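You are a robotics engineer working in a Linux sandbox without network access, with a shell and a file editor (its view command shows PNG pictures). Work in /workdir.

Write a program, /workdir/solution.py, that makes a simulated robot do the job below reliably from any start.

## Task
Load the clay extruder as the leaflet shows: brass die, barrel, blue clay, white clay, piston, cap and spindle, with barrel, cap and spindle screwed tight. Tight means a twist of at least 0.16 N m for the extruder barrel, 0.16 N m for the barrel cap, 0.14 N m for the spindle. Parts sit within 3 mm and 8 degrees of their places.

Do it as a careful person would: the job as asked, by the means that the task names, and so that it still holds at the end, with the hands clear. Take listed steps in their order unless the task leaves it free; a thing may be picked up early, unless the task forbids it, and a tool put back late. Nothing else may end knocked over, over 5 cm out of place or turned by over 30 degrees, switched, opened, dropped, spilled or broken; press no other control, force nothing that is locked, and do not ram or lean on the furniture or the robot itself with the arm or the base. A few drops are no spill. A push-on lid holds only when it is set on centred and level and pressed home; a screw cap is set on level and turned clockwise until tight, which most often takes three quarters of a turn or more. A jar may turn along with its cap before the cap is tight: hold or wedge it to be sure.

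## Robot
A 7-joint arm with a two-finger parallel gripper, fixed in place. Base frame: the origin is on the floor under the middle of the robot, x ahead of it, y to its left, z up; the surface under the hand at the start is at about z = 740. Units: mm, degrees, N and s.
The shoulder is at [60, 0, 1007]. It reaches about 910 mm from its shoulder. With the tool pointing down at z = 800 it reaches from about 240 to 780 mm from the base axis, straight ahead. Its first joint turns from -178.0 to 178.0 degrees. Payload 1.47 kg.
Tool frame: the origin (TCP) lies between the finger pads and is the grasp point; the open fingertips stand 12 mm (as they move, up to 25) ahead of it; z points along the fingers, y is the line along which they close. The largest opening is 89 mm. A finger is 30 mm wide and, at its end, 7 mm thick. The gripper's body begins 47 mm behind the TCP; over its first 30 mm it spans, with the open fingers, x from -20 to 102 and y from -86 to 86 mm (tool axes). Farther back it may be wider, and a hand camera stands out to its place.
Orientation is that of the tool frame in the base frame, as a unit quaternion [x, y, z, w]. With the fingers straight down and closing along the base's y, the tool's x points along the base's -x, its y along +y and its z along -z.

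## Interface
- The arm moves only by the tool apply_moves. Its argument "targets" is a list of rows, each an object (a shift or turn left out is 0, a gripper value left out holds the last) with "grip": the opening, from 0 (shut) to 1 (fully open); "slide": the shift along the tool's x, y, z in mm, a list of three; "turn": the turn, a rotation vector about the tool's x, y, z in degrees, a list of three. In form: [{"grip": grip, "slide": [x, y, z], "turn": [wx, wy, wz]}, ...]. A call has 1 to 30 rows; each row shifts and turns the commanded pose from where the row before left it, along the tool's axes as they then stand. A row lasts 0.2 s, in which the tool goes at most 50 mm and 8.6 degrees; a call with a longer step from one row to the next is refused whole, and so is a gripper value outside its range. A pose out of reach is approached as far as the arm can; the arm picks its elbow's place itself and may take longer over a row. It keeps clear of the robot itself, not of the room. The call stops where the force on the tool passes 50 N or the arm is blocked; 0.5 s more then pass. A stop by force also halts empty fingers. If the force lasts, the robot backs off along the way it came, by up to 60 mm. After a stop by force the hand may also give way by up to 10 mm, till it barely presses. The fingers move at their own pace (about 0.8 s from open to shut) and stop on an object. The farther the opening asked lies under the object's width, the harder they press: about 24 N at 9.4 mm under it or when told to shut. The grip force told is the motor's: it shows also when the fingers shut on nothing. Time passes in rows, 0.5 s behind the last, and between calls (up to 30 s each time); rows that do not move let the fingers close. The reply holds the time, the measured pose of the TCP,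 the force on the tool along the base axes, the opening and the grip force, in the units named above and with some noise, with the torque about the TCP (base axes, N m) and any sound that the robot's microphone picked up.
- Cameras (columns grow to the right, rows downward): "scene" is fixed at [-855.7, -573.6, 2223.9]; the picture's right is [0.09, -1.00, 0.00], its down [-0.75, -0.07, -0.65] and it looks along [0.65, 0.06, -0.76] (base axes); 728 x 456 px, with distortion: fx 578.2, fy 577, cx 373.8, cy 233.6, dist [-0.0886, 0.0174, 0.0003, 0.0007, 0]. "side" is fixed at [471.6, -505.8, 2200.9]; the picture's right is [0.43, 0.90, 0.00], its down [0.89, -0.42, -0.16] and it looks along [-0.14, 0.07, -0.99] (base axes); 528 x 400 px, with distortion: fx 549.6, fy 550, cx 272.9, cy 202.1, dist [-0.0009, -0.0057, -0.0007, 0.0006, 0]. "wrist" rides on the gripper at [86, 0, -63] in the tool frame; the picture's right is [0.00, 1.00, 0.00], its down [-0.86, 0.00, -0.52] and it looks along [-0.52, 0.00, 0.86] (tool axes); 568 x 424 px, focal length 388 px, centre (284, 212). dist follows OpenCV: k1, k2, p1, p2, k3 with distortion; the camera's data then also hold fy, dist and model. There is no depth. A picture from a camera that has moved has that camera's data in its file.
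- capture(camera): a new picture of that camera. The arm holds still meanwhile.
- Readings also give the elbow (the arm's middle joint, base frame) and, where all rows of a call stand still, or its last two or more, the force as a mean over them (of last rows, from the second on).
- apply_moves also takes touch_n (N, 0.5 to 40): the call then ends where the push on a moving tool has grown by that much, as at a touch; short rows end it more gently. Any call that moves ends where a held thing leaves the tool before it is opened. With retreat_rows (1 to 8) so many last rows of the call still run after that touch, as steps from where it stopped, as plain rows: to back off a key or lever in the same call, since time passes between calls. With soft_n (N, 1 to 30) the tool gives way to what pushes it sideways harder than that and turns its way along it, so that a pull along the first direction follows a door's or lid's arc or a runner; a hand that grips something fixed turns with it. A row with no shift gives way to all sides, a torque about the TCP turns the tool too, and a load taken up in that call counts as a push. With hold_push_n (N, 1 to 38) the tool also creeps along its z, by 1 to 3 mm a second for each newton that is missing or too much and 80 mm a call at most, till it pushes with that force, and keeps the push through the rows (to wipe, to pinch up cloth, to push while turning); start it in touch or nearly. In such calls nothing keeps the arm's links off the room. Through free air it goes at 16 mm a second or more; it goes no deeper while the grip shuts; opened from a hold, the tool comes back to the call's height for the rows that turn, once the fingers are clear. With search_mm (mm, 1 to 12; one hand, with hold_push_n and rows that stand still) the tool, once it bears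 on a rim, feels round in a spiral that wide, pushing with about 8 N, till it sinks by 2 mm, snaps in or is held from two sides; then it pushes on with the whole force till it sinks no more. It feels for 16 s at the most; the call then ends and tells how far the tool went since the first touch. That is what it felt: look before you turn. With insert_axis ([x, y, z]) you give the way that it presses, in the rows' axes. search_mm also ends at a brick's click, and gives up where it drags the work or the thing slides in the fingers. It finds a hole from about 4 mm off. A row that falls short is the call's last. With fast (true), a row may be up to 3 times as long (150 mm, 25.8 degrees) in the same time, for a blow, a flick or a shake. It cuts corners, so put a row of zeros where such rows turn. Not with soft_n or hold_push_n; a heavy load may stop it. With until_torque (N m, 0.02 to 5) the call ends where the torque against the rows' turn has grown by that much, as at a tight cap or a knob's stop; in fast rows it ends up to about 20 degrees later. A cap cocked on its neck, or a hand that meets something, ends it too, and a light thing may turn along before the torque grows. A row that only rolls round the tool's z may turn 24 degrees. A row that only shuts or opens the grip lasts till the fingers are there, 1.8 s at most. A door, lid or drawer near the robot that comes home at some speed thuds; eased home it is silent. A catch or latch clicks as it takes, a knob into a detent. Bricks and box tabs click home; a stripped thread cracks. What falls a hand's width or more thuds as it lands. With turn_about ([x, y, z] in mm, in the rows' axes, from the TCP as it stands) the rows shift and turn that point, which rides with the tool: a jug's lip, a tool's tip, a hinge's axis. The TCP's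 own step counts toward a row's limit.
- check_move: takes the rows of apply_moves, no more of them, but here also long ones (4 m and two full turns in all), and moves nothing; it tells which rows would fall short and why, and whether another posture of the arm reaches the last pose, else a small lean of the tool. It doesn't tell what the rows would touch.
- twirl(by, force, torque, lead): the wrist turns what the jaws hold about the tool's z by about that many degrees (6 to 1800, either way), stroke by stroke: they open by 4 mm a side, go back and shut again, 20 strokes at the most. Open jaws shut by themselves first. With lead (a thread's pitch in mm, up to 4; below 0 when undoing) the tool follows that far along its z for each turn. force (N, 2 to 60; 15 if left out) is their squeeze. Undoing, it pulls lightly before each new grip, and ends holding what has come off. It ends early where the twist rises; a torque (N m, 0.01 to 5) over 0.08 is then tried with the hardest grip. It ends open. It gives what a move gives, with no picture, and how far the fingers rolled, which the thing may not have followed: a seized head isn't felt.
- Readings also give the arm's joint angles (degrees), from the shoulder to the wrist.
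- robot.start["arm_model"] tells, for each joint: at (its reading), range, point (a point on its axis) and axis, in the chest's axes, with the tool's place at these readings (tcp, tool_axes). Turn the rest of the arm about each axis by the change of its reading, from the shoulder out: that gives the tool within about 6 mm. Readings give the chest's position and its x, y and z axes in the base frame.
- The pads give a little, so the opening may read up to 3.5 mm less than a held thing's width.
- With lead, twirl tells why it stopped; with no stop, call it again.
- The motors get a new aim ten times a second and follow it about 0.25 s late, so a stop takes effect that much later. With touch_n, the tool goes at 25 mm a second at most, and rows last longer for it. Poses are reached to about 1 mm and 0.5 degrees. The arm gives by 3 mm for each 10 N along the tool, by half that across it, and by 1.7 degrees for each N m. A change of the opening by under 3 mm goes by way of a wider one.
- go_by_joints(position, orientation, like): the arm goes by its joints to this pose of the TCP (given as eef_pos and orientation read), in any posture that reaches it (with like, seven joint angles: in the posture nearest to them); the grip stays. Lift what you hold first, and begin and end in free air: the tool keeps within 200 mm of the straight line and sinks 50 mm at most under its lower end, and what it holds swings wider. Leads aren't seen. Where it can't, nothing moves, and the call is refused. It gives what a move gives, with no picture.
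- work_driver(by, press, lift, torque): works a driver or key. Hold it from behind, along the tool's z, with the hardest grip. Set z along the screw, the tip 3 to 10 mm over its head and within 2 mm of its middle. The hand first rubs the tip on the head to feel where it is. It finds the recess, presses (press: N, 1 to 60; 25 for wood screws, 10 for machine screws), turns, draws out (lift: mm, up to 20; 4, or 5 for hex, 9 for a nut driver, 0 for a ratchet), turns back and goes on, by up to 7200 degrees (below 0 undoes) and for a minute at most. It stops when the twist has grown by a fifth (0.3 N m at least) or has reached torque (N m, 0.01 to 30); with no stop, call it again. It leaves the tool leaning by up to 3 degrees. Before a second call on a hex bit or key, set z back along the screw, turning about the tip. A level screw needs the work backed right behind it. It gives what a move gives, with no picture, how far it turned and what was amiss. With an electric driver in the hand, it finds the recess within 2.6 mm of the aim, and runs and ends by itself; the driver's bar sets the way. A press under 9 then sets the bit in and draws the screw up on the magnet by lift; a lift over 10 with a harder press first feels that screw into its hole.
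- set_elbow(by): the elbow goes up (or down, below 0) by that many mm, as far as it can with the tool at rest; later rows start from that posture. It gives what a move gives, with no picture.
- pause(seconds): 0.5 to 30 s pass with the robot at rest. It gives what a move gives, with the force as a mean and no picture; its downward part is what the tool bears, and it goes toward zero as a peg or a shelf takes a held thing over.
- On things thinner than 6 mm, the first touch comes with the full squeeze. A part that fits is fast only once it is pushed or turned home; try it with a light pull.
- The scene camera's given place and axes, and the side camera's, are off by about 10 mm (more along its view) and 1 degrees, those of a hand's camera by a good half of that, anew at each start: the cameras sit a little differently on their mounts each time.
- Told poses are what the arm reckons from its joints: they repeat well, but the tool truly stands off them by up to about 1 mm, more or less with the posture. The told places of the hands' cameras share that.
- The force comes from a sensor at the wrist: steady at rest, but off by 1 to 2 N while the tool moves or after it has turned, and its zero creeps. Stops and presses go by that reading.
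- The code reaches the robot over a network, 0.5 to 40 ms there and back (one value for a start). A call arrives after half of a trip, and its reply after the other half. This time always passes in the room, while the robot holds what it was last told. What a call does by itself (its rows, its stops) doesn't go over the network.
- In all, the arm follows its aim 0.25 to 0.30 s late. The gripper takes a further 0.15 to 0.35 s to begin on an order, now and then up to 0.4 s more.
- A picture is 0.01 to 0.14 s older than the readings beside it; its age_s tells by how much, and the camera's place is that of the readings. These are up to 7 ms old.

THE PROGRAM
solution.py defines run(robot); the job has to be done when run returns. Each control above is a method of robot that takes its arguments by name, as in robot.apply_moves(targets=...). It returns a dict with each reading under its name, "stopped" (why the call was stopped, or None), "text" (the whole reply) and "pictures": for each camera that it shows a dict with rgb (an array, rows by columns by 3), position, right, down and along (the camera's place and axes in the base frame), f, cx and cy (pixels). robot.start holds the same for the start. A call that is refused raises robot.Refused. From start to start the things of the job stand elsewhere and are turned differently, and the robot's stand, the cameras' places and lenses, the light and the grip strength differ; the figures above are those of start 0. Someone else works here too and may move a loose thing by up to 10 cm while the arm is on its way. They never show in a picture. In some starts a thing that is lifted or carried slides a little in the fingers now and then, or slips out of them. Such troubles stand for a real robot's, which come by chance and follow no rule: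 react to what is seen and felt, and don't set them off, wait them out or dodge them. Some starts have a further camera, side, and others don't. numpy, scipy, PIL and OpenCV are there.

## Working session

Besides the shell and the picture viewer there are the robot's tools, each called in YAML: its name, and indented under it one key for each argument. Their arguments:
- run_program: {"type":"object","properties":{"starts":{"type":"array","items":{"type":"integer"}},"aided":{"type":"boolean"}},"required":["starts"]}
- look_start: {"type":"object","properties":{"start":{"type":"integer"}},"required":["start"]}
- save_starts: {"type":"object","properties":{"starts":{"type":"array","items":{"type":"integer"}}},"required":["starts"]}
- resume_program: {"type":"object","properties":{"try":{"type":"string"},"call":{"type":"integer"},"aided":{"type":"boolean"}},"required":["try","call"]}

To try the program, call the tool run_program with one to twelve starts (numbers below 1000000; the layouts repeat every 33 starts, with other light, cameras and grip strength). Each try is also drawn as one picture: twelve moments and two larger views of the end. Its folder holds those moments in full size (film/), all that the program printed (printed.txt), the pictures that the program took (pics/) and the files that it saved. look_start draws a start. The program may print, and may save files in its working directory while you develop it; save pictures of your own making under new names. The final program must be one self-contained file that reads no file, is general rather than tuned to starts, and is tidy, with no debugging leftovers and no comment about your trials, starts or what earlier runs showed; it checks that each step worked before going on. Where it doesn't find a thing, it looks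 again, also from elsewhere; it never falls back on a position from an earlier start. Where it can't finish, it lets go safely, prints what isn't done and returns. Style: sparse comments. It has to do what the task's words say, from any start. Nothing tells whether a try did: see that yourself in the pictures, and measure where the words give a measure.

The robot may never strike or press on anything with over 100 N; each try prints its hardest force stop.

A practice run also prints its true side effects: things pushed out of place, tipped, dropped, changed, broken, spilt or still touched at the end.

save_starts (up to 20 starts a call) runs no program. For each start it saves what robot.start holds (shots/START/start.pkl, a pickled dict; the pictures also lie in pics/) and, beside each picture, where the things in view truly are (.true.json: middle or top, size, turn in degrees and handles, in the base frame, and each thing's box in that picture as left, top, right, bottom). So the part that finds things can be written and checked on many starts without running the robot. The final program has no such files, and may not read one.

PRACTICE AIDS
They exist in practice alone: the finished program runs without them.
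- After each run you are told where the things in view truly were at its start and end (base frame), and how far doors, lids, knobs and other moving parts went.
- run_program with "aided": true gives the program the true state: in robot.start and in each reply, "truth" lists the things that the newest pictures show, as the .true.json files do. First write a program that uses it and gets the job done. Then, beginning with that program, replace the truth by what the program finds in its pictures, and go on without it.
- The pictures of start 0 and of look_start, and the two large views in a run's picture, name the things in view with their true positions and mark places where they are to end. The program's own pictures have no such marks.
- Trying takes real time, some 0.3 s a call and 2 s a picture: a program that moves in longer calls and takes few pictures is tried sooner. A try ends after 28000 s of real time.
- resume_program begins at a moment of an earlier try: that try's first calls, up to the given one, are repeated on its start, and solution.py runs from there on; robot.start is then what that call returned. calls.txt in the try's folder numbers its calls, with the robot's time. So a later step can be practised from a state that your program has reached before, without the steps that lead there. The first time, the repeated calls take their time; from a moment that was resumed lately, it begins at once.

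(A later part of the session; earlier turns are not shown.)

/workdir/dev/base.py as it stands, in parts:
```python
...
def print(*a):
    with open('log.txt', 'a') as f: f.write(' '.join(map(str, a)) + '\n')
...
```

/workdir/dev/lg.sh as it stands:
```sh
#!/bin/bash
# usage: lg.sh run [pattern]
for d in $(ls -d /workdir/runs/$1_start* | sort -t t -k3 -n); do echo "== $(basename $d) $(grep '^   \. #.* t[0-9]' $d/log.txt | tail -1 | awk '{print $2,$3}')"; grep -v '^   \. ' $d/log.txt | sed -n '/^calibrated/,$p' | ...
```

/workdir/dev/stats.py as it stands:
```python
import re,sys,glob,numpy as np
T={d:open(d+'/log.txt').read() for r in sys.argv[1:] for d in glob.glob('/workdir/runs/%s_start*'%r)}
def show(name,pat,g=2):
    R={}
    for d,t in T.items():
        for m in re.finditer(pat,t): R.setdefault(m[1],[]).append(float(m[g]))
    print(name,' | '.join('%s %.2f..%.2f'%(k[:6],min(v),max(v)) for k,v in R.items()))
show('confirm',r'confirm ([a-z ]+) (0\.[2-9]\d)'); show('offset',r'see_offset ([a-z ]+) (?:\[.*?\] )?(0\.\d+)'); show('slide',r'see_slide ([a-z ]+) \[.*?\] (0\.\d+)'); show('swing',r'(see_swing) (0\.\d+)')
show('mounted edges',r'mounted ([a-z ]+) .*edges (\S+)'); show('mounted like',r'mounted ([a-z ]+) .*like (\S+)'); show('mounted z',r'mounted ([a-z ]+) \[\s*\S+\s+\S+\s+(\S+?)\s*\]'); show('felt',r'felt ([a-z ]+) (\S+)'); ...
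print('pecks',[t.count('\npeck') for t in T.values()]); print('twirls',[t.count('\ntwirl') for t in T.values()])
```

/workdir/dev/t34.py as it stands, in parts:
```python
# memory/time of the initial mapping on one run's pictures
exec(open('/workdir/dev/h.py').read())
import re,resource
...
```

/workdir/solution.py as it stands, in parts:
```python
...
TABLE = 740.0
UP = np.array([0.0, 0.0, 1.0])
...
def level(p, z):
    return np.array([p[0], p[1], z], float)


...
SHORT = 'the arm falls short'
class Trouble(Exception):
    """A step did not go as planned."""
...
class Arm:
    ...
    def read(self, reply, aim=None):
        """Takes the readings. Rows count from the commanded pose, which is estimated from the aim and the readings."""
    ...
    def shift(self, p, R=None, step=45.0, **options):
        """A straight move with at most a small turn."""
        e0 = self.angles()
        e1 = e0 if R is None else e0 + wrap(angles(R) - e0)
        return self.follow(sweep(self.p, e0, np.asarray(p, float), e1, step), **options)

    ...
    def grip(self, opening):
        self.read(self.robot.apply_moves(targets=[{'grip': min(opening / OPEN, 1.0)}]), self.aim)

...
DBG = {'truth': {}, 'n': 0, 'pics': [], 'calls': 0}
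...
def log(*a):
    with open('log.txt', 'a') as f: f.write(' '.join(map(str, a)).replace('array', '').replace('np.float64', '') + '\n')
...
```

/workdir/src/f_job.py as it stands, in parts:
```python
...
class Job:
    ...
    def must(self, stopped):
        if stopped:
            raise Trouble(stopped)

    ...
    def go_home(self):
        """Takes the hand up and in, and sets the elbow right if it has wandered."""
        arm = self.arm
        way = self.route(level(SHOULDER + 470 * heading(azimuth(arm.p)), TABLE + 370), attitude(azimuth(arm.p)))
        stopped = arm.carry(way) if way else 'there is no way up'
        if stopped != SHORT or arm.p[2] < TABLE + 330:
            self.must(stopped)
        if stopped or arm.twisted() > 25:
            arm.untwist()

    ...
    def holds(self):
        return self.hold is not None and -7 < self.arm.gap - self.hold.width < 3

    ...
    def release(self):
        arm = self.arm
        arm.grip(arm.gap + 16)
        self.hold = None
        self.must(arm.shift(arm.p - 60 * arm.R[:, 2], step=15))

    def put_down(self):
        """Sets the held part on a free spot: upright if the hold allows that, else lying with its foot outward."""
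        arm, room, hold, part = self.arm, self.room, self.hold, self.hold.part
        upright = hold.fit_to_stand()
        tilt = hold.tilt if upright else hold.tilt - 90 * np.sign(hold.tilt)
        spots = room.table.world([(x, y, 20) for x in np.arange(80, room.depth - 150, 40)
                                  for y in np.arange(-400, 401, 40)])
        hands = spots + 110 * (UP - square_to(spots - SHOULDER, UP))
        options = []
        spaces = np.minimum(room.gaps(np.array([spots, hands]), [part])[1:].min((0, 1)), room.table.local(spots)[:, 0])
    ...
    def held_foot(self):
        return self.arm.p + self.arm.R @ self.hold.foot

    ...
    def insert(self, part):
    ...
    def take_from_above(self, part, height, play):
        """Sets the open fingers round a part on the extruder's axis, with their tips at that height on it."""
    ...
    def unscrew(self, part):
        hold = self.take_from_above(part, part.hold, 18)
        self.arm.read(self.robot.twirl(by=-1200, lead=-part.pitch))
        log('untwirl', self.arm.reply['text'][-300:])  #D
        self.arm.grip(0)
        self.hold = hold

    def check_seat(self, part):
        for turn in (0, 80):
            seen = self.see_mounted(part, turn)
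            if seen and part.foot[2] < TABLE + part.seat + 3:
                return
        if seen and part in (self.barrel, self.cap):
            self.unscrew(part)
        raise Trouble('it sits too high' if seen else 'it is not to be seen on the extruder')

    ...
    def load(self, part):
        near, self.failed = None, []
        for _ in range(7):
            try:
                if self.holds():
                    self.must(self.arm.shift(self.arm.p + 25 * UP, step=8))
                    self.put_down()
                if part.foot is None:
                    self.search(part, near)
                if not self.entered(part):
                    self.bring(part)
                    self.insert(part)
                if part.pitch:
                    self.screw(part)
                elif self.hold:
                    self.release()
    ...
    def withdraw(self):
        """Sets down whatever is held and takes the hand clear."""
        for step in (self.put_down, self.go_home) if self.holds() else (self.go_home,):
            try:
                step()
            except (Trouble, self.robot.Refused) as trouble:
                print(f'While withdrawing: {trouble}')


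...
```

run_program:
  starts: [112,113,114,115,116,117,118,119,120,121,123,124]

```text
start 112: the program ran to its end; ended at 655 s after 240 calls; force stops 0; side effects: none; picture: runs/031_start112/film.png
truly, at the start (base frame, mm): brass die middle [577.0, -375.0, 774.0], turned -117.0 degrees; blue clay slug middle [363.0, -350.0, 753.0], turned -125.0 degrees; white clay slug middle [82.0, -540.0, 753.0], turned -40.0 degrees; piston middle [417.0, -311.0, 751.0], turned 21.0 degrees; extruder barrel middle [322.0, -457.0, 792.0], turned 47.0 degrees; barrel cap middle [222.0, -495.0, 755.0], turned -118.0 degrees; spindle middle [415.0, -511.0, 763.0], turned 16.0 degrees; black die middle [554.0, -419.0, 774.0], turned -117.0 degrees
truly, at the end (base frame, mm): brass die middle [308.0, -513.0, 812.0], turned -96.0 degrees; blue clay slug middle [308.0, -512.0, 837.0], turned -147.0 degrees; white clay slug middle [308.0, -512.0, 864.0], turned -23.0 degrees; piston middle [307.0, -513.0, 889.0], turned -5.0 degrees; extruder barrel middle [308.0, -513.0, 853.0], turned 82.0 degrees; barrel cap middle [308.0, -513.0, 906.0], turned -35.0 degrees; spindle middle [308.0, -513.0, 945.0], turned 85.0 degrees; black die middle [554.0, -419.0, 774.0], turned -117.0 degrees

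start 113: the program ran to its end; ended at 668 s after 248 calls; force stops 0; side effects: none; picture: runs/031_start113/film.png
truly, at the start (base frame, mm): brass die middle [298.0, 617.0, 774.0], turned -54.0 degrees; blue clay slug middle [465.0, 245.0, 753.0], turned 45.0 degrees; white clay slug middle [194.0, 339.0, 753.0], turned -110.0 degrees; piston middle [133.0, 443.0, 751.0], turned 9.0 degrees; extruder barrel middle [315.0, 281.0, 792.0], turned -122.0 degrees; barrel cap middle [318.0, 446.0, 755.0], turned 140.0 degrees; spindle middle [346.0, 117.0, 763.0], turned -42.0 degrees; leaflet middle [635.0, 343.0, 873.0], turned -43.0 degrees
truly, at the end (base frame, mm): brass die middle [371.0, 307.0, 812.0], turned -138.0 degrees; blue clay slug middle [371.0, 307.0, 837.0], turned 121.0 degrees; white clay slug middle [371.0, 308.0, 864.0], turned -129.0 degrees; piston middle [371.0, 308.0, 889.0], turned -28.0 degrees; extruder barrel middle [371.0, 308.0, 853.0], turned -105.0 degrees; barrel cap middle [371.0, 308.0, 906.0], turned 122.0 degrees; spindle middle [371.0, 307.0, 945.0], turned 43.0 degrees; leaflet middle [635.0, 343.0, 873.0], turned -43.0 degrees; black die middle [328.0, 576.0, 774.0], turned -54.0 degrees; die rack middle [313.0, 596.0, 758.0], turned -54.0 degrees

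start 114: the program ran to its end; ended at 613 s after 214 calls; force stops 0; side effects: none; picture: runs/031_start114/film.png
truly, at the start (base frame, mm): brass die middle [471.0, 595.0, 774.0], turned -43.0 degrees; blue clay slug middle [571.0, 20.0, 753.0], turned -19.0 degrees; white clay slug middle [634.0, 107.0, 753.0], turned 95.0 degrees; piston middle [403.0, 342.0, 751.0], turned 32.0 degrees; extruder barrel middle [664.0, 329.0, 792.0], turned 56.0 degrees; barrel cap middle [537.0, 198.0, 755.0], turned 111.0 degrees; spindle middle [233.0, 539.0, 763.0], turned 7.0 degrees; steel die middle [434.0, 629.0, 774.0], turned -43.0 degrees; black die middle [507.0, 560.0, 774.0], turned -43.0 degrees; die rack middle [489.0, 577.0, 758.0], turned -43.0 degrees; slip tub middle [364.0, 824.0, 783.0], turned -45.0 degrees
truly, at the end (base frame, mm): brass die middle [513.0, 307.0, 812.0], turned -124.0 degrees; blue clay slug middle [512.0, 308.0, 837.0], turned 9.0 degrees; white clay slug middle [512.0, 307.0, 864.0], turned 113.0 degrees; piston middle [513.0, 308.0, 889.0], turned 23.0 degrees; extruder barrel middle [513.0, 308.0, 853.0], turned -28.0 degrees; barrel cap middle [513.0, 308.0, 906.0], turned -179.0 degrees; spindle middle [512.0, 308.0, 945.0], turned -148.0 degrees; black die middle [507.0, 560.0, 774.0], turned -43.0 degrees

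start 115: the program ran to its end; ended at 630 s after 234 calls; force stops 0; side effects: none; picture: runs/031_start115/film.png
truly, at the start (base frame, mm): brass die middle [365.0, 532.0, 774.0], turned -46.0 degrees; blue clay slug middle [583.0, 263.0, 753.0], turned -10.0 degrees; white clay slug middle [429.0, 231.0, 753.0], turned -92.0 degrees; piston middle [205.0, 534.0, 751.0], turned 118.0 degrees; extruder barrel middle [499.0, 532.0, 792.0], turned 174.0 degrees; barrel cap middle [589.0, 102.0, 755.0], turned -49.0 degrees; spindle middle [242.0, 448.0, 763.0], turned -164.0 degrees
truly, at the end (base frame, mm): brass die middle [478.0, 343.0, 812.0], turned -137.0 degrees; blue clay slug middle [477.0, 343.0, 837.0], turned -3.0 degrees; white clay slug middle [478.0, 342.0, 864.0], turned -60.0 degrees; piston middle [477.0, 343.0, 889.0], turned 63.0 degrees; extruder barrel middle [477.0, 343.0, 853.0], turned 163.0 degrees; barrel cap middle [477.0, 343.0, 906.0], turned -27.0 degrees; spindle middle [477.0, 343.0, 945.0], turned 43.0 degrees; black die middle [399.0, 496.0, 774.0], turned -46.0 degrees; die rack middle [382.0, 514.0, 758.0], turned -46.0 degrees; steel die middle [330.0, 568.0, 774.0], turned -46.0 degrees

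start 116: the program ran to its end; ended at 645 s after 238 calls; force stops 0; side effects: none; picture: runs/031_start116/film.png
truly, at the start (base frame, mm): brass die middle [248.0, 520.0, 774.0], turned -42.0 degrees; blue clay slug middle [250.0, 301.0, 753.0], turned -105.0 degrees; white clay slug middle [487.0, 190.0, 753.0], turned 29.0 degrees; piston middle [293.0, 370.0, 751.0], turned -149.0 degrees; extruder barrel middle [530.0, 112.0, 792.0], turned 105.0 degrees; barrel cap middle [591.0, -25.0, 755.0], turned -59.0 degrees; spindle middle [420.0, 470.0, 763.0], turned -138.0 degrees
truly, at the end (base frame, mm): blue clay slug middle [406.0, 273.0, 837.0], turned -125.0 degrees; white clay slug middle [406.0, 271.0, 864.0], turned 73.0 degrees; piston middle [407.0, 273.0, 889.0], turned -171.0 degrees; extruder barrel middle [407.0, 272.0, 853.0], turned 130.0 degrees; barrel cap middle [407.0, 272.0, 906.0], turned -24.0 degrees; spindle middle [407.0, 272.0, 945.0], turned 7.0 degrees; black die middle [285.0, 486.0, 774.0], turned -42.0 degrees; leaflet middle [729.0, 247.0, 873.0], turned -45.0 degrees; die rack middle [266.0, 503.0, 758.0], turned -42.0 degrees

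start 117: the program ran to its end; ended at 966 s after 374 calls; force stops 0; side effects: none; picture: runs/031_start117/film.png
truly, at the start (base frame, mm): brass die middle [246.0, 436.0, 774.0], turned -56.0 degrees; blue clay slug middle [719.0, 120.0, 753.0], turned -55.0 degrees; white clay slug middle [585.0, 14.0, 753.0], turned 2.0 degrees; piston middle [245.0, 291.0, 751.0], turned 70.0 degrees; extruder barrel middle [561.0, 195.0, 792.0], turned -70.0 degrees; barrel cap middle [662.0, 179.0, 755.0], turned 47.0 degrees; spindle middle [379.0, 265.0, 763.0], turned 134.0 degrees; black die middle [273.0, 395.0, 774.0], turned -56.0 degrees; die rack middle [259.0, 416.0, 758.0], turned -56.0 degrees; steel die middle [218.0, 478.0, 774.0], turned -56.0 degrees
truly, at the end (base frame, mm): brass die middle [478.0, 273.0, 812.0], turned -150.0 degrees; blue clay slug middle [477.0, 271.0, 837.0], turned -37.0 degrees; white clay slug middle [478.0, 273.0, 864.0], turned 49.0 degrees; piston middle [478.0, 273.0, 889.0], turned 39.0 degrees; extruder barrel middle [477.0, 272.0, 853.0], turned -15.0 degrees; barrel cap middle [477.0, 272.0, 906.0], turned 103.0 degrees; spindle middle [477.0, 273.0, 945.0], turned -171.0 degrees; black die middle [273.0, 395.0, 774.0], turned -56.0 degrees; die rack middle [260.0, 416.0, 758.0], turned -56.0 degrees

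start 118: the program ran to its end; ended at 645 s after 236 calls; force stops 0; side effects: none; picture: runs/031_start118/film.png
truly, at the start (base frame, mm): brass die middle [235.0, 394.0, 774.0], turned -54.0 degrees; blue clay slug middle [554.0, 216.0, 753.0], turned -2.0 degrees; white clay slug middle [477.0, 190.0, 753.0], turned 22.0 degrees; piston middle [296.0, 201.0, 751.0], turned 118.0 degrees; extruder barrel middle [206.0, 559.0, 792.0], turned 104.0 degrees; barrel cap middle [455.0, 94.0, 755.0], turned -37.0 degrees; spindle middle [425.0, 426.0, 763.0], turned 130.0 degrees; steel die middle [206.0, 435.0, 774.0], turned -54.0 degrees; die rack middle [250.0, 374.0, 758.0], turned -54.0 degrees; black die middle [265.0, 354.0, 774.0], turned -54.0 degrees
truly, at the end (base frame, mm): brass die middle [406.0, 273.0, 812.0], turned -141.0 degrees; blue clay slug middle [406.0, 273.0, 837.0], turned 72.0 degrees; white clay slug middle [407.0, 272.0, 864.0], turned 65.0 degrees; piston middle [407.0, 272.0, 889.0], turned 68.0 degrees; extruder barrel middle [407.0, 272.0, 853.0], turned 67.0 degrees; barrel cap middle [407.0, 272.0, 906.0], turned -7.0 degrees; spindle middle [406.0, 272.0, 945.0], turned -124.0 degrees; black die middle [265.0, 354.0, 774.0], turned -54.0 degrees; die rack middle [250.0, 374.0, 758.0], turned -54.0 degrees; steel die middle [206.0, 435.0, 774.0], turned -54.0 degrees; leaflet middle [767.0, 221.0, 873.0], turned -47.0 degrees

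start 119: the program ran to its end; ended at 578 s after 215 calls; force stops 0; side effects: none; picture: runs/031_start119/film.png
truly, at the start (base frame, mm): brass die middle [329.0, 507.0, 774.0], turned -51.0 degrees; blue clay slug middle [526.0, 192.0, 753.0], turned -41.0 degrees; white clay slug middle [683.0, 70.0, 753.0], turned -100.0 degrees; piston middle [440.0, 312.0, 751.0], turned -110.0 degrees; extruder barrel middle [528.0, 525.0, 792.0], turned -82.0 degrees; barrel cap middle [597.0, 174.0, 755.0], turned -38.0 degrees; spindle middle [311.0, 331.0, 763.0], turned 34.0 degrees; black die middle [361.0, 468.0, 774.0], turned -51.0 degrees; steel die middle [298.0, 546.0, 774.0], turned -51.0 degrees; die rack middle [345.0, 488.0, 758.0], turned -51.0 degrees
truly, at the end (base frame, mm): brass die middle [512.0, 308.0, 812.0], turned -149.0 degrees; blue clay slug middle [513.0, 309.0, 837.0], turned 17.0 degrees; white clay slug middle [512.0, 307.0, 864.0], turned -79.0 degrees; piston middle [512.0, 307.0, 889.0], turned 112.0 degrees; extruder barrel middle [513.0, 308.0, 853.0], turned -99.0 degrees; barrel cap middle [513.0, 308.0, 906.0], turned -22.0 degrees; spindle middle [513.0, 307.0, 945.0], turned 32.0 degrees; black die middle [361.0, 468.0, 774.0], turned -51.0 degrees; die rack middle [345.0, 488.0, 758.0], turned -51.0 degrees

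start 120: the program ran to its end; ended at 614 s after 229 calls; force stops 0; side effects: none; picture: runs/031_start120/film.png
truly, at the start (base frame, mm): brass die middle [410.0, 752.0, 774.0], turned -57.0 degrees; blue clay slug middle [578.0, 193.0, 753.0], turned -116.0 degrees; white clay slug middle [383.0, 444.0, 753.0], turned 109.0 degrees; piston middle [445.0, 508.0, 751.0], turned -142.0 degrees; extruder barrel middle [541.0, 363.0, 792.0], turned 28.0 degrees; barrel cap middle [736.0, 151.0, 755.0], turned 39.0 degrees; spindle middle [267.0, 557.0, 763.0], turned -104.0 degrees
truly, at the end (base frame, mm): brass die middle [513.0, 450.0, 812.0], turned -47.0 degrees; blue clay slug middle [513.0, 449.0, 837.0], turned -89.0 degrees; white clay slug middle [513.0, 449.0, 864.0], turned 90.0 degrees; piston middle [512.0, 448.0, 889.0], turned 78.0 degrees; extruder barrel middle [513.0, 449.0, 853.0], turned 35.0 degrees; barrel cap middle [513.0, 449.0, 906.0], turned 68.0 degrees; spindle middle [513.0, 449.0, 945.0], turned -156.0 degrees

start 121: the program ran to its end; ended at 635 s after 227 calls; force stops 0; side effects: none; picture: runs/031_start121/film.png
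truly, at the start (base frame, mm): brass die middle [189.0, 572.0, 774.0], turned -46.0 degrees; blue clay slug middle [258.0, 289.0, 753.0], turned 126.0 degrees; white clay slug middle [413.0, 91.0, 753.0], turned 5.0 degrees; piston middle [221.0, 364.0, 751.0], turned 111.0 degrees; extruder barrel middle [370.0, 465.0, 792.0], turned -43.0 degrees; barrel cap middle [476.0, 256.0, 755.0], turned 18.0 degrees; spindle middle [132.0, 503.0, 763.0], turned 62.0 degrees; steel die middle [154.0, 608.0, 774.0], turned -46.0 degrees; black die middle [223.0, 535.0, 774.0], turned -46.0 degrees; die rack middle [206.0, 554.0, 758.0], turned -46.0 degrees
truly, at the end (base frame, mm): brass die middle [372.0, 308.0, 812.0], turned -128.0 degrees; blue clay slug middle [372.0, 308.0, 837.0], turned 106.0 degrees; white clay slug middle [370.0, 308.0, 864.0], turned 35.0 degrees; piston middle [370.0, 307.0, 889.0], turned 78.0 degrees; extruder barrel middle [371.0, 308.0, 853.0], turned -55.0 degrees; barrel cap middle [371.0, 308.0, 906.0], turned 89.0 degrees; spindle middle [371.0, 307.0, 945.0], turned 19.0 degrees; black die middle [223.0, 535.0, 774.0], turned -46.0 degrees

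start 123: the program ran to its end; ended at 669 s after 254 calls; force stops 0; side effects: none; picture: runs/031_start123/film.png
truly, at the start (base frame, mm): brass die middle [411.0, 462.0, 774.0], turned -28.0 degrees; blue clay slug middle [591.0, -24.0, 753.0], turned 179.0 degrees; white clay slug middle [475.0, 207.0, 753.0], turned -46.0 degrees; piston middle [332.0, 338.0, 751.0], turned -139.0 degrees; extruder barrel middle [644.0, 130.0, 792.0], turned 87.0 degrees; barrel cap middle [728.0, 82.0, 755.0], turned -130.0 degrees; spindle middle [383.0, 232.0, 763.0], turned -128.0 degrees
truly, at the end (base frame, mm): brass die middle [513.0, 236.0, 812.0], turned 27.0 degrees; blue clay slug middle [513.0, 237.0, 837.0], turned -149.0 degrees; white clay slug middle [514.0, 238.0, 864.0], turned -88.0 degrees; piston middle [512.0, 237.0, 889.0], turned -164.0 degrees; extruder barrel middle [513.0, 237.0, 853.0], turned 102.0 degrees; barrel cap middle [513.0, 237.0, 906.0], turned -75.0 degrees; spindle middle [512.0, 237.0, 945.0], turned -154.0 degrees; black die middle [456.0, 439.0, 774.0], turned -28.0 degrees; die rack middle [433.0, 450.0, 758.0], turned -28.0 degrees; steel die middle [367.0, 485.0, 774.0], turned -28.0 degrees

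start 124: the program ran to its end; ended at 621 s after 229 calls; force stops 0; side effects: none; picture: runs/031_start124/film.png
truly, at the start (base frame, mm): brass die middle [342.0, 517.0, 774.0], turned -39.0 degrees; blue clay slug middle [453.0, 359.0, 753.0], turned -33.0 degrees; white clay slug middle [649.0, 61.0, 753.0], turned 90.0 degrees; piston middle [458.0, 241.0, 751.0], turned 126.0 degrees; extruder barrel middle [548.0, 545.0, 792.0], turned -71.0 degrees; barrel cap middle [594.0, 108.0, 755.0], turned -20.0 degrees; spindle middle [340.0, 307.0, 763.0], turned -1.0 degrees
truly, at the end (base frame, mm): brass die middle [512.0, 308.0, 812.0], turned -146.0 degrees; blue clay slug middle [512.0, 307.0, 837.0], turned -135.0 degrees; white clay slug middle [512.0, 308.0, 864.0], turned 122.0 degrees; piston middle [512.0, 307.0, 889.0], turned -115.0 degrees; extruder barrel middle [513.0, 308.0, 853.0], turned -83.0 degrees; barrel cap middle [513.0, 308.0, 906.0], turned -2.0 degrees; spindle middle [513.0, 307.0, 945.0], turned 15.0 degrees; black die middle [381.0, 486.0, 774.0], turned -39.0 degrees; die rack middle [362.0, 501.0, 758.0], turned -39.0 degrees
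```

```bash
cd /workdir; ps aux | grep -E 'free -m|sleep 10' | grep -v grep | head; sort -k2 -n /tmp/mem.txt | tail -2; tail -1 /tmp/mem.txt; dev/lg.sh 031 'TROUBLE|put down|slid$|FAILED' 110; python3 dev/stats.py 030 031
```

```text
agent    25274  0.0  0.0   7696  3432 ?        S    07:38   0:00 sleep 10
07:12:39 2423 1561
07:12:49 2452 1531
07:38:30 313 3671
== 031_start112 #240 t655
put down spindle [ 445.1 -421.1  763. ] [-0.3  1.   0. ]
== 031_start113 #248 t668
put down spindle [676.2  28.3 763.1] [-1. -0. -0.]
== 031_start114 #214 t613
== 031_start115 #234 t630
== 031_start116 #238 t645
== 031_start117 #374 t966
TROUBLE barrel stopped in row 6: the held thing left the tool; the commanded pose is now the measured one
TROUBLE barrel stopped in row 7: the held thing left the tool; the commanded pose is now the measured one
put down barrel [704.7 -66.  741. ] [-0.  0.  1.]
TROUBLE blue clay it is not in the fingers
put down spindle [637.1  88.4 768. ] [-0.9  0.3  0. ]
== 031_start118 #236 t645
== 031_start119 #215 t578
== 031_start120 #229 t614
== 031_start121 #227 t635
== 031_start123 #254 t669
put down white clay [569.9  66.7 740. ] [0. 0. 1.]
== 031_start124 #229 t621
confirm brass  0.30..0.63 | barrel 0.25..0.42 | blue c 0.41..0.57 | white  0.32..0.45 | piston 0.32..0.40 | cap 0.27..0.45 | spindl 0.29..0.39
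offset brass  0.17..0.49 | barrel 0.14..0.32 | blue c 0.18..0.34 | white  0.15..0.33 | piston 0.20..0.32 | cap 0.11..0.30 | spindl 0.22..0.31
slide brass  0.26..0.59 | barrel 0.34..0.47 | blue c 0.22..0.39 | white  0.23..0.40 | piston 0.34..0.45 | cap 0.21..0.35
swing see_sw 0.23..0.33
mounted edges brass  0.28..0.43 | barrel 0.12..0.41 | blue c 0.30..0.44 | white  0.36..0.48 | piston 0.36..0.62 | cap 0.30..0.46 | spindl 0.16..0.31
mounted like brass  0.59..0.98 | barrel 0.56..0.94 | blue c 0.58..0.73 | white  0.54..0.81 | piston 0.21..0.50 | cap 0.78..0.99 | spindl 0.76..0.97
mounted z brass  -4.80..1.10 | barrel -1.30..3.40 | blue c 0.00..0.00 | white  0.00..0.00 | piston 0.00..0.00 | cap -0.00..1.60 | spindl -0.90..2.90
felt barrel -5.20..0.30 | cap -0.90..-0.20 | spindl -1.50..0.90
touch brass  11.00..14.20 | barrel -10.40..4.80 | blue c 1.70..12.80 | white  -0.40..10.60 | piston 0.40..13.30 | cap -0.10..5.30
pecks [1, 2, 2, 1, 1, 1, 1, 0, 1, 1, 1, 0, 1, 1, 1, 1, 3, 1, 1, 1, 1, 4, 3, 1]
twirls [5, 4, 6, 6, 5, 6, 5, 2, 6, 5, 4, 0, 6, 6, 6, 5, 6, 6, 6, 5, 5, 6, 4, 4]
```

```bash
cd /workdir && kill 24387; grep -A19 'put down white' runs/031_start123/log.txt | cut -c1-175; F=$(grep -l 'touch barrel depth -10' runs/03[01]_start*/log.txt); echo $F; grep -v '^   \.' $F | sed -n '/plan barrel/,/plan blue/p' | cut -c1-150;  grep -E '^(twirl|mounted (barrel|cap|spin)|touch (cap|barrel)|searched (cap|barrel))' runs/030_start102/log.txt | cut -c1-100
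```

```text
put down white clay [569.9  66.7 740. ] [0. 0. 1.]
   . #135 t292 [561.4  70.  777. ] [-22.3  49.9  -0.2] F [ 0.6  0.3 -0.4] gap 47.5 j [-124  -40  153  141   49  -35   11]   
   . #136 t293 [518.3  87.6 815.4] [-22.3  49.9  -0.1] F [0.6 0.  0. ] gap 47.5 j [-112  -30  149  147   64  -34    1]   
   . #137 t295 [520.3  87.6 991.2] [-7.2 27.5 -0. ] F [ 0.6  0.1 -0.7] gap 47.5 j [-131   -7  147  105  170  -44 -151]   
   . #138 t296 [ 519.3   89.7 1040.9] [-0.1 16.4 -1.6] F [ 0.2  0.3 -0.3] gap 47.5 j [-160  -14  172   85  176  -65 -166]  {'out of reach, approached as far as the arm can': '
   . #139 t297 [ 518.2   90.6 1057.6] [ 2.2 13.  -3.4] F [ 0.1 -0.3 -0.2] gap 47.5 j [-160  -18  172   77  176  -72 -169]  {'out of reach, approached as far as the arm can': '
   . #140 t298 [ 517.1   90.9 1069.8] [ 3.7 10.4 -4.4] F [ 0.3 -0.4 -0.4] gap 47.5 j [-161  -21  173   71  176  -78 -171]  {'out of reach, approached as far as the arm can': '
find white clay []
   . #141 t299 [ 516.9   91.8 1075.9] [ 4.9  9.1 -5.1] F [-0.2 -0.4 -0.7] gap 47.5 j [-161  -23  173   68  176  -81 -172]  {'out of reach, approached as far as the arm can': '
   . #142 t305 [ 423.1   72.9 1075.6] [11.5  0.   0.3] F [ 0.2 -0.4 -0.1] gap 47.5 j [ 10 -21   1 120   0  81  -1]   
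   . #143 t306 [ 469.3   67.2 1065.6] [-28.4   6.3   0.2] F [ 0.4  0.  -0.1] gap 88.9 j [  4 -17   7 119  -2  72  39]   
   . #144 t308 [ 516.1   56.9 1055.2] [-67.9  12.2   0. ] F [ 0.  -0.2 -0.4] gap 88.9 j [ -1  -6  13 110 -11  74  83]   
   . #145 t310 [ 562.4   43.8 1043.5] [-107.6   18.3   -0.1] F [-0.1 -0.4 -0.1] gap 88.9 j [  1  13  13  89 -18  89 124]   
   . #146 picture 37
   . #147 t312 [ 578.8   56.5 1043.5] [-46.2  18.3  -0.1] F [ 0.4 -0.7 -0.6] gap 88.9 j [ -2   0  14 108 -18  64  65]   
   . #148 t314 [ 592.8   69.5 1043.7] [ 7.2 17.8  0. ] F [ 0.5 -0.7 -0.3] gap 88.9 j [ -3  -2  10 112   0  52   0]   
   . #149 picture 38
   . #150 t316 [ 573.5   79.3 1043.5] [68.4 17.7 -0.4] F [ 0.2 -0.5 -0.2] gap 88.9 j [ -4   1   6 106  17  66 -72]   
   . #151 t318 [ 557.2   86.8 1042.8] [122.7  17.9   0.3] F [-0.1 -0.1 -0.3] gap 88.9 j [  -5   12    8   89   14   88 -121]   
   . #152 picture 39
runs/030_start110/log.txt
plan barrel 0.5 [80. -0.  0.] theta 0 57
confirm barrel 0.31 [0.6 0.9 0. ]
see_offset barrel [ 0.4  0.9 -0. ] 0.16
see_slide barrel [-2.8  0.6] 0.43 null 0.43
felt barrel -0.5 True
touch barrel depth -10.4 of 5.0
searched barrel depth -0.2
searched barrel depth 5.1
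twirl 1060.0 7 down 7.5 None
twirl 1.0 2 down 7.6 the twist at the wrist rose to the torque asked for
mounted barrel [ 0.1 -0.1 -0.7] edges 0.37 like 0.85
plan blue clay 0.6 [ 7. -0.  0.] theta 0 47
touch barrel depth 4.8 of 5.0
twirl 1040.0 8 down 8.1 the twist at the wrist rose to the torque asked for
mounted barrel [0.2 0.1 3.4] edges 0.33 like 0.81
mounted barrel [ 0.  -0.2  0. ] edges 0.30 like 0.77
touch cap depth 4.9 of 5.0
twirl 1060.0 7 down 7.3 None
twirl 1.0 2 down 7.2 the twist at the wrist rose to the torque asked for
mounted cap [0.2 0.1 1.4] edges 0.35 like 0.95
twirl 1050.0 7 down 9.7 None
twirl 350.0 4 down 12.9 the twist at the wrist rose to the torque asked for
mounted spindle [0.7 0.2 0.2] edges 0.24 like 0.97
```

```bash
cd /workdir && cat > /tmp/e.py <<'E'
import sys; sys.path.insert(0,'/workdir/dev'); from ed import ed
ed('f_job.py',
"""        if stopped != SHORT or arm.p[2] < TABLE + 330:
            self.must(stopped)
""",
"""        if stopped == SHORT and arm.p[2] < TABLE + 330:
            arm.shift(level(arm.p, TABLE + 370))
        if stopped != SHORT or arm.p[2] < TABLE + 330:
            self.must(stopped)
""",
"        for turn in (0, 80):\n", "        for turn in (0, 80, -80):\n")
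E
python3 /tmp/e.py; cat > dev/hook_unscrew.py <<'E'
# practice only: the first height check of barrel and cap reads too high
_seen = Job.see_mounted
def _high(self, part, turn=0):
    out = _seen(self, part, turn); n = DBG.setdefault('looks', {}); n[part.name] = n.get(part.name, 0) + 1
    if out and part.name in ('barrel', 'cap') and n[part.name] <= 3: part.foot = part.foot + 3.5 * UP; log('FORCED', part.name)
    return out
Job.see_mounted = _high
E
dev/mk.sh; cat dev/hook_unscrew.py >> solution.py
```

```text
1541 solution.py
```

run_program:
  starts: [2,5]
  aided: true

```text
start 2: the program ran to its end; ended at 970 s after 313 calls; force stops 2, the hardest at 50 N; side effects: none; picture: runs/032_start2/film.png
truly, at the start (base frame, mm): brass die middle [531.0, -321.0, 774.0], turned -106.0 degrees; blue clay slug middle [291.0, -228.0, 753.0], turned -96.0 degrees; white clay slug middle [247.0, -362.0, 753.0], turned -155.0 degrees; piston middle [371.0, -309.0, 751.0], turned 151.0 degrees; extruder barrel middle [423.0, -191.0, 792.0], turned 53.0 degrees; barrel cap middle [231.0, -442.0, 755.0], turned 144.0 degrees; spindle middle [308.0, -490.0, 763.0], turned -41.0 degrees; leaflet middle [236.0, -765.0, 873.0], turned -134.0 degrees
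truly, at the end (base frame, mm): brass die middle [308.0, -372.0, 812.0], turned -63.0 degrees; blue clay slug middle [308.0, -370.0, 837.0], turned -119.0 degrees; white clay slug middle [307.0, -370.0, 864.0], turned -18.0 degrees; piston middle [308.0, -371.0, 889.0], turned 8.0 degrees; extruder barrel middle [308.0, -371.0, 853.0], turned 23.0 degrees; barrel cap middle [308.0, -371.0, 906.0], turned -95.0 degrees; spindle middle [308.0, -371.0, 945.0], turned 116.0 degrees; black die middle [518.0, -370.0, 774.0], turned -106.0 degrees; steel die middle [545.0, -273.0, 774.0], turned -106.0 degrees; die rack middle [524.0, -346.0, 758.0], turned -106.0 degrees

start 5: the program ran to its end; ended at 804 s after 304 calls; force stops 1, the hardest at 50 N; side effects: none; picture: runs/032_start5/film.png
truly, at the start (base frame, mm): brass die middle [242.0, 619.0, 774.0], turned -26.0 degrees; blue clay slug middle [614.0, 218.0, 753.0], turned 4.0 degrees; white clay slug middle [417.0, 445.0, 753.0], turned -148.0 degrees; piston middle [441.0, 527.0, 751.0], turned -34.0 degrees; extruder barrel middle [292.0, 400.0, 792.0], turned -167.0 degrees; barrel cap middle [430.0, 300.0, 755.0], turned -130.0 degrees; spindle middle [519.0, 661.0, 763.0], turned -78.0 degrees; leaflet middle [767.0, 368.0, 873.0], turned -62.0 degrees; black die middle [286.0, 597.0, 774.0], turned -26.0 degrees; die rack middle [264.0, 608.0, 758.0], turned -26.0 degrees
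truly, at the end (base frame, mm): brass die middle [476.0, 415.0, 812.0], turned -135.0 degrees; blue clay slug middle [478.0, 415.0, 837.0], turned 28.0 degrees; white clay slug middle [477.0, 413.0, 864.0], turned 0.0 degrees; piston middle [477.0, 413.0, 889.0], turned -103.0 degrees; extruder barrel middle [477.0, 414.0, 853.0], turned 179.0 degrees; barrel cap middle [477.0, 414.0, 906.0], turned -89.0 degrees; spindle middle [477.0, 414.0, 945.0], turned -146.0 degrees; black die middle [286.0, 597.0, 774.0], turned -26.0 degrees
```

```bash
cd /workdir && for s in 2 5; do echo "== $s"; grep -E -A7 'untwirl' runs/032_start$s/log.txt | cut -c1-330; grep -B1 untwirl runs/032_start$s/log.txt | cut -c1-260; done
```

```text
== 2
untwirl  -0.04, -0.56]
moment: [0.01, -0.04, -0.01]
finger_gap: 61.5
grip_force: 0.1
joint angles: [-29.7, 0.1, -26.6, 128.2, -0.1, 51.4, -150.6]
elbow: [90.0, -44.0, 1299.9]
chest position: [0.1, -0.2, 1006.9]
chest axes: [[1.0, 0.0, 0.0], [0.0, 1.0, 0.0], [0.0, 0.0, 1.0]]
--
untwirl 0.02]
finger_gap: 66.0
grip_force: 0.0
joint angles: [-28.9, -2.7, -27.5, 126.3, -0.8, 55.4, -150.5]
elbow: [76.9, -37.2, 1302.0]
chest position: [0.1, -0.2, 1006.9]
chest axes: [[1.0, 0.0, 0.0], [0.0, 1.0, 0.0], [0.0, 0.0, 1.0]]
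stops so far: 1, the hardest at 50 N
   . #123 t318 [ 307.7 -372.   901.7] [94.5 -0.3  0. ] F [-0.1  0.  -0.6] gap 61.5 j [ -30    0  -27  128    0   51 -151]   
untwirl  -0.04, -0.56]
--
   . #254 t702 [ 307.4 -371.8  929. ] [94.6 -0.3 -0.9] F [ 0.   0.3 -0.3] gap 66.0 j [ -29   -3  -28  126   -1   55 -150]   
untwirl 0.02]
== 5
untwirl , 0.27, -0.56]
moment: [-0.06, -0.14, -0.01]
finger_gap: 64.8
grip_force: 0.1
joint angles: [8.1, 32.6, 47.8, 89.4, -25.5, 69.5, -164.6]
elbow: [240.0, 65.1, 1234.9]
chest position: [-0.0, -0.2, 1007.0]
chest axes: [[1.0, 0.0, 0.0], [0.0, 1.0, 0.0], [0.0, 0.0, 1.0]]
   . #250 t541 [476.8 414.2 932.1] [-134.9    0.2    0.2] F [-0.8  0.3 -0.5] gap 64.8 j [   8   33   48   89  -26   70 -165]   
untwirl , 0.27, -0.56]
```

```bash
cd /workdir && for s in 2 5; do echo "== $s"; awk '/^untwirl/{f=1;n=0} f{n++; if(n<26 && $0 !~ /^(moment|finger_gap|grip_force|joint ang|elbow|chest|untwirl)/) print} ' runs/032_start$s/log.txt | cut -c1-190 | sed 's/ j \[[^]]*\]//' | head -40; done
```

```text
== 2
fingers rolled: -691.0
strokes: 6
   . #124 t320 [ 307.7 -372.   901.8] [94.5 -0.3  0. ] F [ 0.   0.4 -0.4] gap 40.0   
TROUBLE barrel it sits too high
   . #125 t321 [ 307.4 -369.   918.1] [94.5  0.3  0.1] F [  3.4  -0.5 -14.4] gap 40.0   
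   . #126 t323 [ 307.5 -368.2  927.2] [94.5  0.3  0.6] F [-0.4 -1.3  0.2] gap 40.0 STOP stopped in row 2: the force on the tool passed its limit at 50 
TROUBLE barrel stopped in row 2: the force on the tool passed its limit at 50 N (the readings are from after the stop); the commanded pose is now the measured one
   . #127 t324 [ 307.1 -368.3  952.1] [94.5  0.   0.6] F [ 0.1  0.1 -0.4] gap 4.1 STOP stopped in row 4: the held thing left the tool; the commanded po
TROUBLE barrel stopped in row 4: the held thing left the tool; the commanded pose is now the measured one
   . #128 t326 [ 307.1 -368.3  952. ] [94.5  0.   0.6] F [-0.2  0.1 -0.2] gap 20.1   
   . #129 t327 [ 308.1 -368.3 1011.5] [94.5  0.   0.6] F [ 0.3 -0.2 -0.3] gap 20.1   
   . #130 t329 [ 309.2 -370.8 1003.5] [38.7  0.   0.7] F [ 0.1 -0.5 -0.2] gap 88.7   
   . #131 t331 [ 309.8 -372.7  997.2] [-8.4 -0.   0.2] F [ 0.1  0.1 -0.2] gap 88.7   
   . #132 t332 [ 310.9 -374.6  990.2] [-56.2  -0.    0.3] F [ 0.1 -0.3 -0.4] gap 88.7   
   . #133 picture 34
mounted barrel [-0.  -0.   5.5] edges 0.35 like 0.94
   . #134 t334 [ 308.1 -371.   957.5] [-56.1   0.3   0. ] F [ 0.3 -0.1 -0.2] gap 58.8   
stops so far: 1, the hardest at 50 N
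fingers rolled: -871.0
strokes: 7
   . #255 t704 [ 307.4 -371.8  929. ] [94.6 -0.4 -0.8] F [ 0.   0.2 -0.4] gap 50.3   
TROUBLE cap it sits too high
   . #256 t705 [ 307.2 -370.1  933.4] [94.6  0.1 -0.1] F [ 12.  -14.4 -37.7] gap 50.0   
TROUBLE cap the arm falls short
   . #257 t706 [ 307.2 -368.4  942.6] [94.9  0.3 -0.3] F [-4.5  7.8 11.9] gap 50.0 STOP stopped in row 3: the force on the tool passed its limit at 50 
TROUBLE cap stopped in row 3: the force on the tool passed its limit at 50 N (the readings are from after the stop); the commanded pose is now the measured one
   . #258 t708 [ 304.8 -369.8  960.3] [94.8  0.1 -0.2] F [ 0.  -0.2  0. ] gap 3.2 STOP stopped in row 4: the held thing left the tool; the commanded po
TROUBLE cap stopped in row 4: the held thing left the tool; the commanded pose is now the measured one
   . #259 t709 [ 304.9 -369.6  960.1] [94.8  0.1 -0.2] F [ 0.4 -0.1  0.1] gap 18.9   
   . #260 t711 [ 305.3 -369.  1020.2] [94.9  0.2 -0.2] F [-0.1  0.2 -0.1] gap 18.9   
   . #261 t713 [ 307.3 -371.1 1012.2] [39.2  0.2 -0.1] F [ 0.5  0.1 -0.1] gap 88.7   
   . #262 t714 [ 308.5 -372.9 1005.7] [-8.8  0.1  0. ] F [0.1 0.4 0.3] gap 88.7   
   . #263 t716 [ 311.  -374.6  999.1] [-56.4   0.1   0.1] F [ 0.1 -0.1  0.3] gap 88.7   
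   . #264 picture 54
mounted cap [-0.1 -0.1  8. ] edges 0.41 like 0.93
== 5
fingers rolled: -900.0
strokes: 6
   . #251 t543 [476.8 414.3 932.2] [-134.9    0.2    0.2] F [-0.7  0.5 -0.3] gap 51.3   
TROUBLE cap it sits too high
   . #252 t544 [475.8 412.9 935.8] [-134.8    0.8    0.1] F [-1.2 -0.4 -1.8] gap 50.4 STOP stopped in row 4: the force on the tool passed its limit at 
TROUBLE cap stopped in row 4: the force on the tool passed its limit at 50 N (the readings are from after the stop); the commanded pose is now the measured one
   . #253 t546 [475.1 415.1 966.3] [-134.7   -0.1    0. ] F [-0.7 -0.3 -1. ] gap 13.5 STOP stopped in row 4: the held thing left the tool; the commande
TROUBLE cap stopped in row 4: the held thing left the tool; the commanded pose is now the measured one
   . #254 t547 [474.5 415.4 967. ] [-134.7   -0.     0. ] F [-0.6  0.  -0.3] gap 29.1   
   . #255 t548 [ 474.7  415.2 1027.3] [-134.6   -0.    -0.1] F [-0.6  0.4 -0.6] gap 29.1   
   . #256 t551 [ 476.3  416.4 1018.3] [162.3   0.1   0. ] F [0.  0.1 0. ] gap 88.8   
   . #257 t552 [ 476.6  416.3 1018.6] [162.5   0.1   0. ] F [-0.3  0.3 -0.4] gap 88.8  {'out of reach, approached as far as the arm can': 'row 1'} OUTO
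   . #258 t554 [ 478.5  416.6 1007.7] [100.    0.1   0.1] F [-0.1  0.   0.1] gap 88.8   
   . #259 t556 [479.1 417.6 999.4] [44.8 -0.1  0. ] F [ 0.  -0.2  0.1] gap 88.8   
   . #260 picture 50
mounted cap [ 0.3 -0.3  8.4] edges 0.28 like 0.95
   . #261 t557 [476.1 414.7 985.8] [44.9 -0.1  0. ] F [ 0.4  0.2 -0.1] gap 69.9   
```

```bash
cd /workdir && cat > /tmp/e.py <<'E'
import sys; sys.path.insert(0,'/workdir/dev'); from ed import ed
ed('f_job.py',
"""        hold = self.take_from_above(part, part.hold, 18)
        self.arm.read(self.robot.twirl(by=-1200, lead=-part.pitch))
        log('untwirl', self.arm.reply['text'][-300:])  #D
        self.arm.grip(0)
        self.hold = hold
""",
"""        arm, hold = self.arm, self.take_from_above(part, part.hold, 18)
        for _ in range(3):
            arm.read(self.robot.twirl(by=-1200, lead=-part.pitch))
            log('untwirl', arm.reply['fingers rolled'], arm.reply['stopped'])  #D
            if arm.gap < part.width + 3:
                arm.grip(0)
                self.hold = hold
                return
        self.must(arm.shift(arm.p + 60 * UP, step=15))
""",
"""                if self.holds():
                    self.must(self.arm.shift(self.arm.p + 25 * UP, step=8))
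                    self.put_down()
""",
"""                if self.holds():
                    self.lift_clear()
                    self.put_down()
""",
"""    def put_down(self):
""",
"""    def lift_clear(self):
        \"\"\"Lifts the held part a little, and lets go of it if it is caught.\"\"\"
        if self.arm.shift(self.arm.p + 25 * UP, step=4, touch_n=10):
            self.hold.part.foot = self.held_foot()
            self.release()
            raise Trouble('it does not come free')

    def put_down(self):
""",
"""        for step in (self.put_down, self.go_home) if self.holds() else (self.go_home,):
            try:
                step()
            except (Trouble, self.robot.Refused) as trouble:
                print(f'While withdrawing: {trouble}')
""",
"""        for step in (self.lift_clear, self.put_down, self.go_home):
            try:
                if self.holds() or step == self.go_home:
                    step()
            except (Trouble, self.robot.Refused) as trouble:
                print(f'While withdrawing: {trouble}')
""")
E
python3 /tmp/e.py; sed -i 's/3.5 \* UP/5.5 * UP/' dev/hook_unscrew.py; dev/mk.sh; cat dev/hook_unscrew.py >> solution.py
```

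```text
1553 solution.py
```

run_program:
  starts: [2,5,9]
  aided: true

```text
start 2: the program ran to its end; ended at 1451 s after 549 calls; force stops 0; side effects: none; picture: runs/033_start2/film.png
truly, at the start (base frame, mm): brass die middle [531.0, -321.0, 774.0], turned -106.0 degrees; blue clay slug middle [291.0, -228.0, 753.0], turned -96.0 degrees; white clay slug middle [247.0, -362.0, 753.0], turned -155.0 degrees; piston middle [371.0, -309.0, 751.0], turned 151.0 degrees; extruder barrel middle [423.0, -191.0, 792.0], turned 53.0 degrees; barrel cap middle [231.0, -442.0, 755.0], turned 144.0 degrees; spindle middle [308.0, -490.0, 763.0], turned -41.0 degrees; leaflet middle [236.0, -765.0, 873.0], turned -134.0 degrees
truly, at the end (base frame, mm): brass die middle [308.0, -372.0, 812.0], turned -58.0 degrees; blue clay slug middle [306.0, -371.0, 837.0], turned -119.0 degrees; white clay slug middle [309.0, -372.0, 864.0], turned -27.0 degrees; piston middle [307.0, -371.0, 889.0], turned 5.0 degrees; extruder barrel middle [308.0, -371.0, 853.0], turned 18.0 degrees; barrel cap middle [308.0, -371.0, 906.0], turned 38.0 degrees; spindle middle [308.0, -371.0, 945.0], turned 110.0 degrees; black die middle [518.0, -370.0, 774.0], turned -106.0 degrees; die rack middle [524.0, -346.0, 758.0], turned -106.0 degrees; steel die middle [545.0, -273.0, 774.0], turned -106.0 degrees

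start 5: the program ran to its end; ended at 465 s after 185 calls; force stops 0; side effects: none; picture: runs/033_start5/film.png
truly, at the start (base frame, mm): brass die middle [242.0, 619.0, 774.0], turned -26.0 degrees; blue clay slug middle [614.0, 218.0, 753.0], turned 4.0 degrees; white clay slug middle [417.0, 445.0, 753.0], turned -148.0 degrees; piston middle [441.0, 527.0, 751.0], turned -34.0 degrees; extruder barrel middle [292.0, 400.0, 792.0], turned -167.0 degrees; barrel cap middle [430.0, 300.0, 755.0], turned -130.0 degrees; spindle middle [519.0, 661.0, 763.0], turned -78.0 degrees; leaflet middle [767.0, 368.0, 873.0], turned -62.0 degrees; black die middle [286.0, 597.0, 774.0], turned -26.0 degrees; die rack middle [264.0, 608.0, 758.0], turned -26.0 degrees
truly, at the end (base frame, mm): brass die middle [478.0, 413.0, 812.0], turned -121.0 degrees; blue clay slug middle [614.0, 218.0, 753.0], turned 4.0 degrees; white clay slug middle [417.0, 445.0, 753.0], turned -148.0 degrees; piston middle [441.0, 527.0, 751.0], turned -34.0 degrees; extruder barrel middle [598.0, 434.0, 763.0], turned -161.0 degrees; barrel cap middle [430.0, 300.0, 755.0], turned -130.0 degrees; spindle middle [519.0, 661.0, 763.0], turned -78.0 degrees; leaflet middle [768.0, 368.0, 873.0], turned -62.0 degrees; black die middle [286.0, 597.0, 774.0], turned -26.0 degrees; die rack middle [264.0, 608.0, 758.0], turned -26.0 degrees
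Not done: barrel, blue clay, white clay, piston, cap, spindle. Stopped at the barrel: the arm falls short
While withdrawing: the arm falls short

start 9: the program ran to its end; ended at 383 s after 148 calls; force stops 0; side effects: none; picture: runs/033_start9/film.png
truly, at the start (base frame, mm): brass die middle [325.0, 534.0, 774.0], turned -48.0 degrees; blue clay slug middle [741.0, 91.0, 753.0], turned -35.0 degrees; white clay slug middle [312.0, 425.0, 753.0], turned -95.0 degrees; piston middle [184.0, 512.0, 751.0], turned -11.0 degrees; extruder barrel middle [607.0, 164.0, 792.0], turned -144.0 degrees; barrel cap middle [527.0, 307.0, 755.0], turned 131.0 degrees; spindle middle [638.0, 292.0, 763.0], turned -33.0 degrees; steel die middle [292.0, 571.0, 774.0], turned -48.0 degrees; black die middle [359.0, 497.0, 774.0], turned -48.0 degrees; die rack middle [342.0, 515.0, 758.0], turned -48.0 degrees
truly, at the end (base frame, mm): brass die middle [513.0, 379.0, 812.0], turned -150.0 degrees; blue clay slug middle [741.0, 91.0, 753.0], turned -35.0 degrees; white clay slug middle [312.0, 425.0, 753.0], turned -95.0 degrees; piston middle [184.0, 512.0, 751.0], turned -11.0 degrees; extruder barrel middle [582.0, 238.0, 764.0], turned 6.0 degrees; barrel cap middle [525.0, 308.0, 755.0], turned 132.0 degrees; spindle middle [646.0, 301.0, 755.0], turned -35.0 degrees; leaflet middle [788.0, 380.0, 873.0], turned -46.0 degrees; black die middle [359.0, 497.0, 774.0], turned -48.0 degrees; die rack middle [342.0, 515.0, 758.0], turned -48.0 degrees; steel die middle [292.0, 571.0, 774.0], turned -48.0 degrees
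Not done: barrel, blue clay, white clay, piston, cap, spindle. Stopped at the barrel: the arm falls short
While withdrawing: the arm falls short
```

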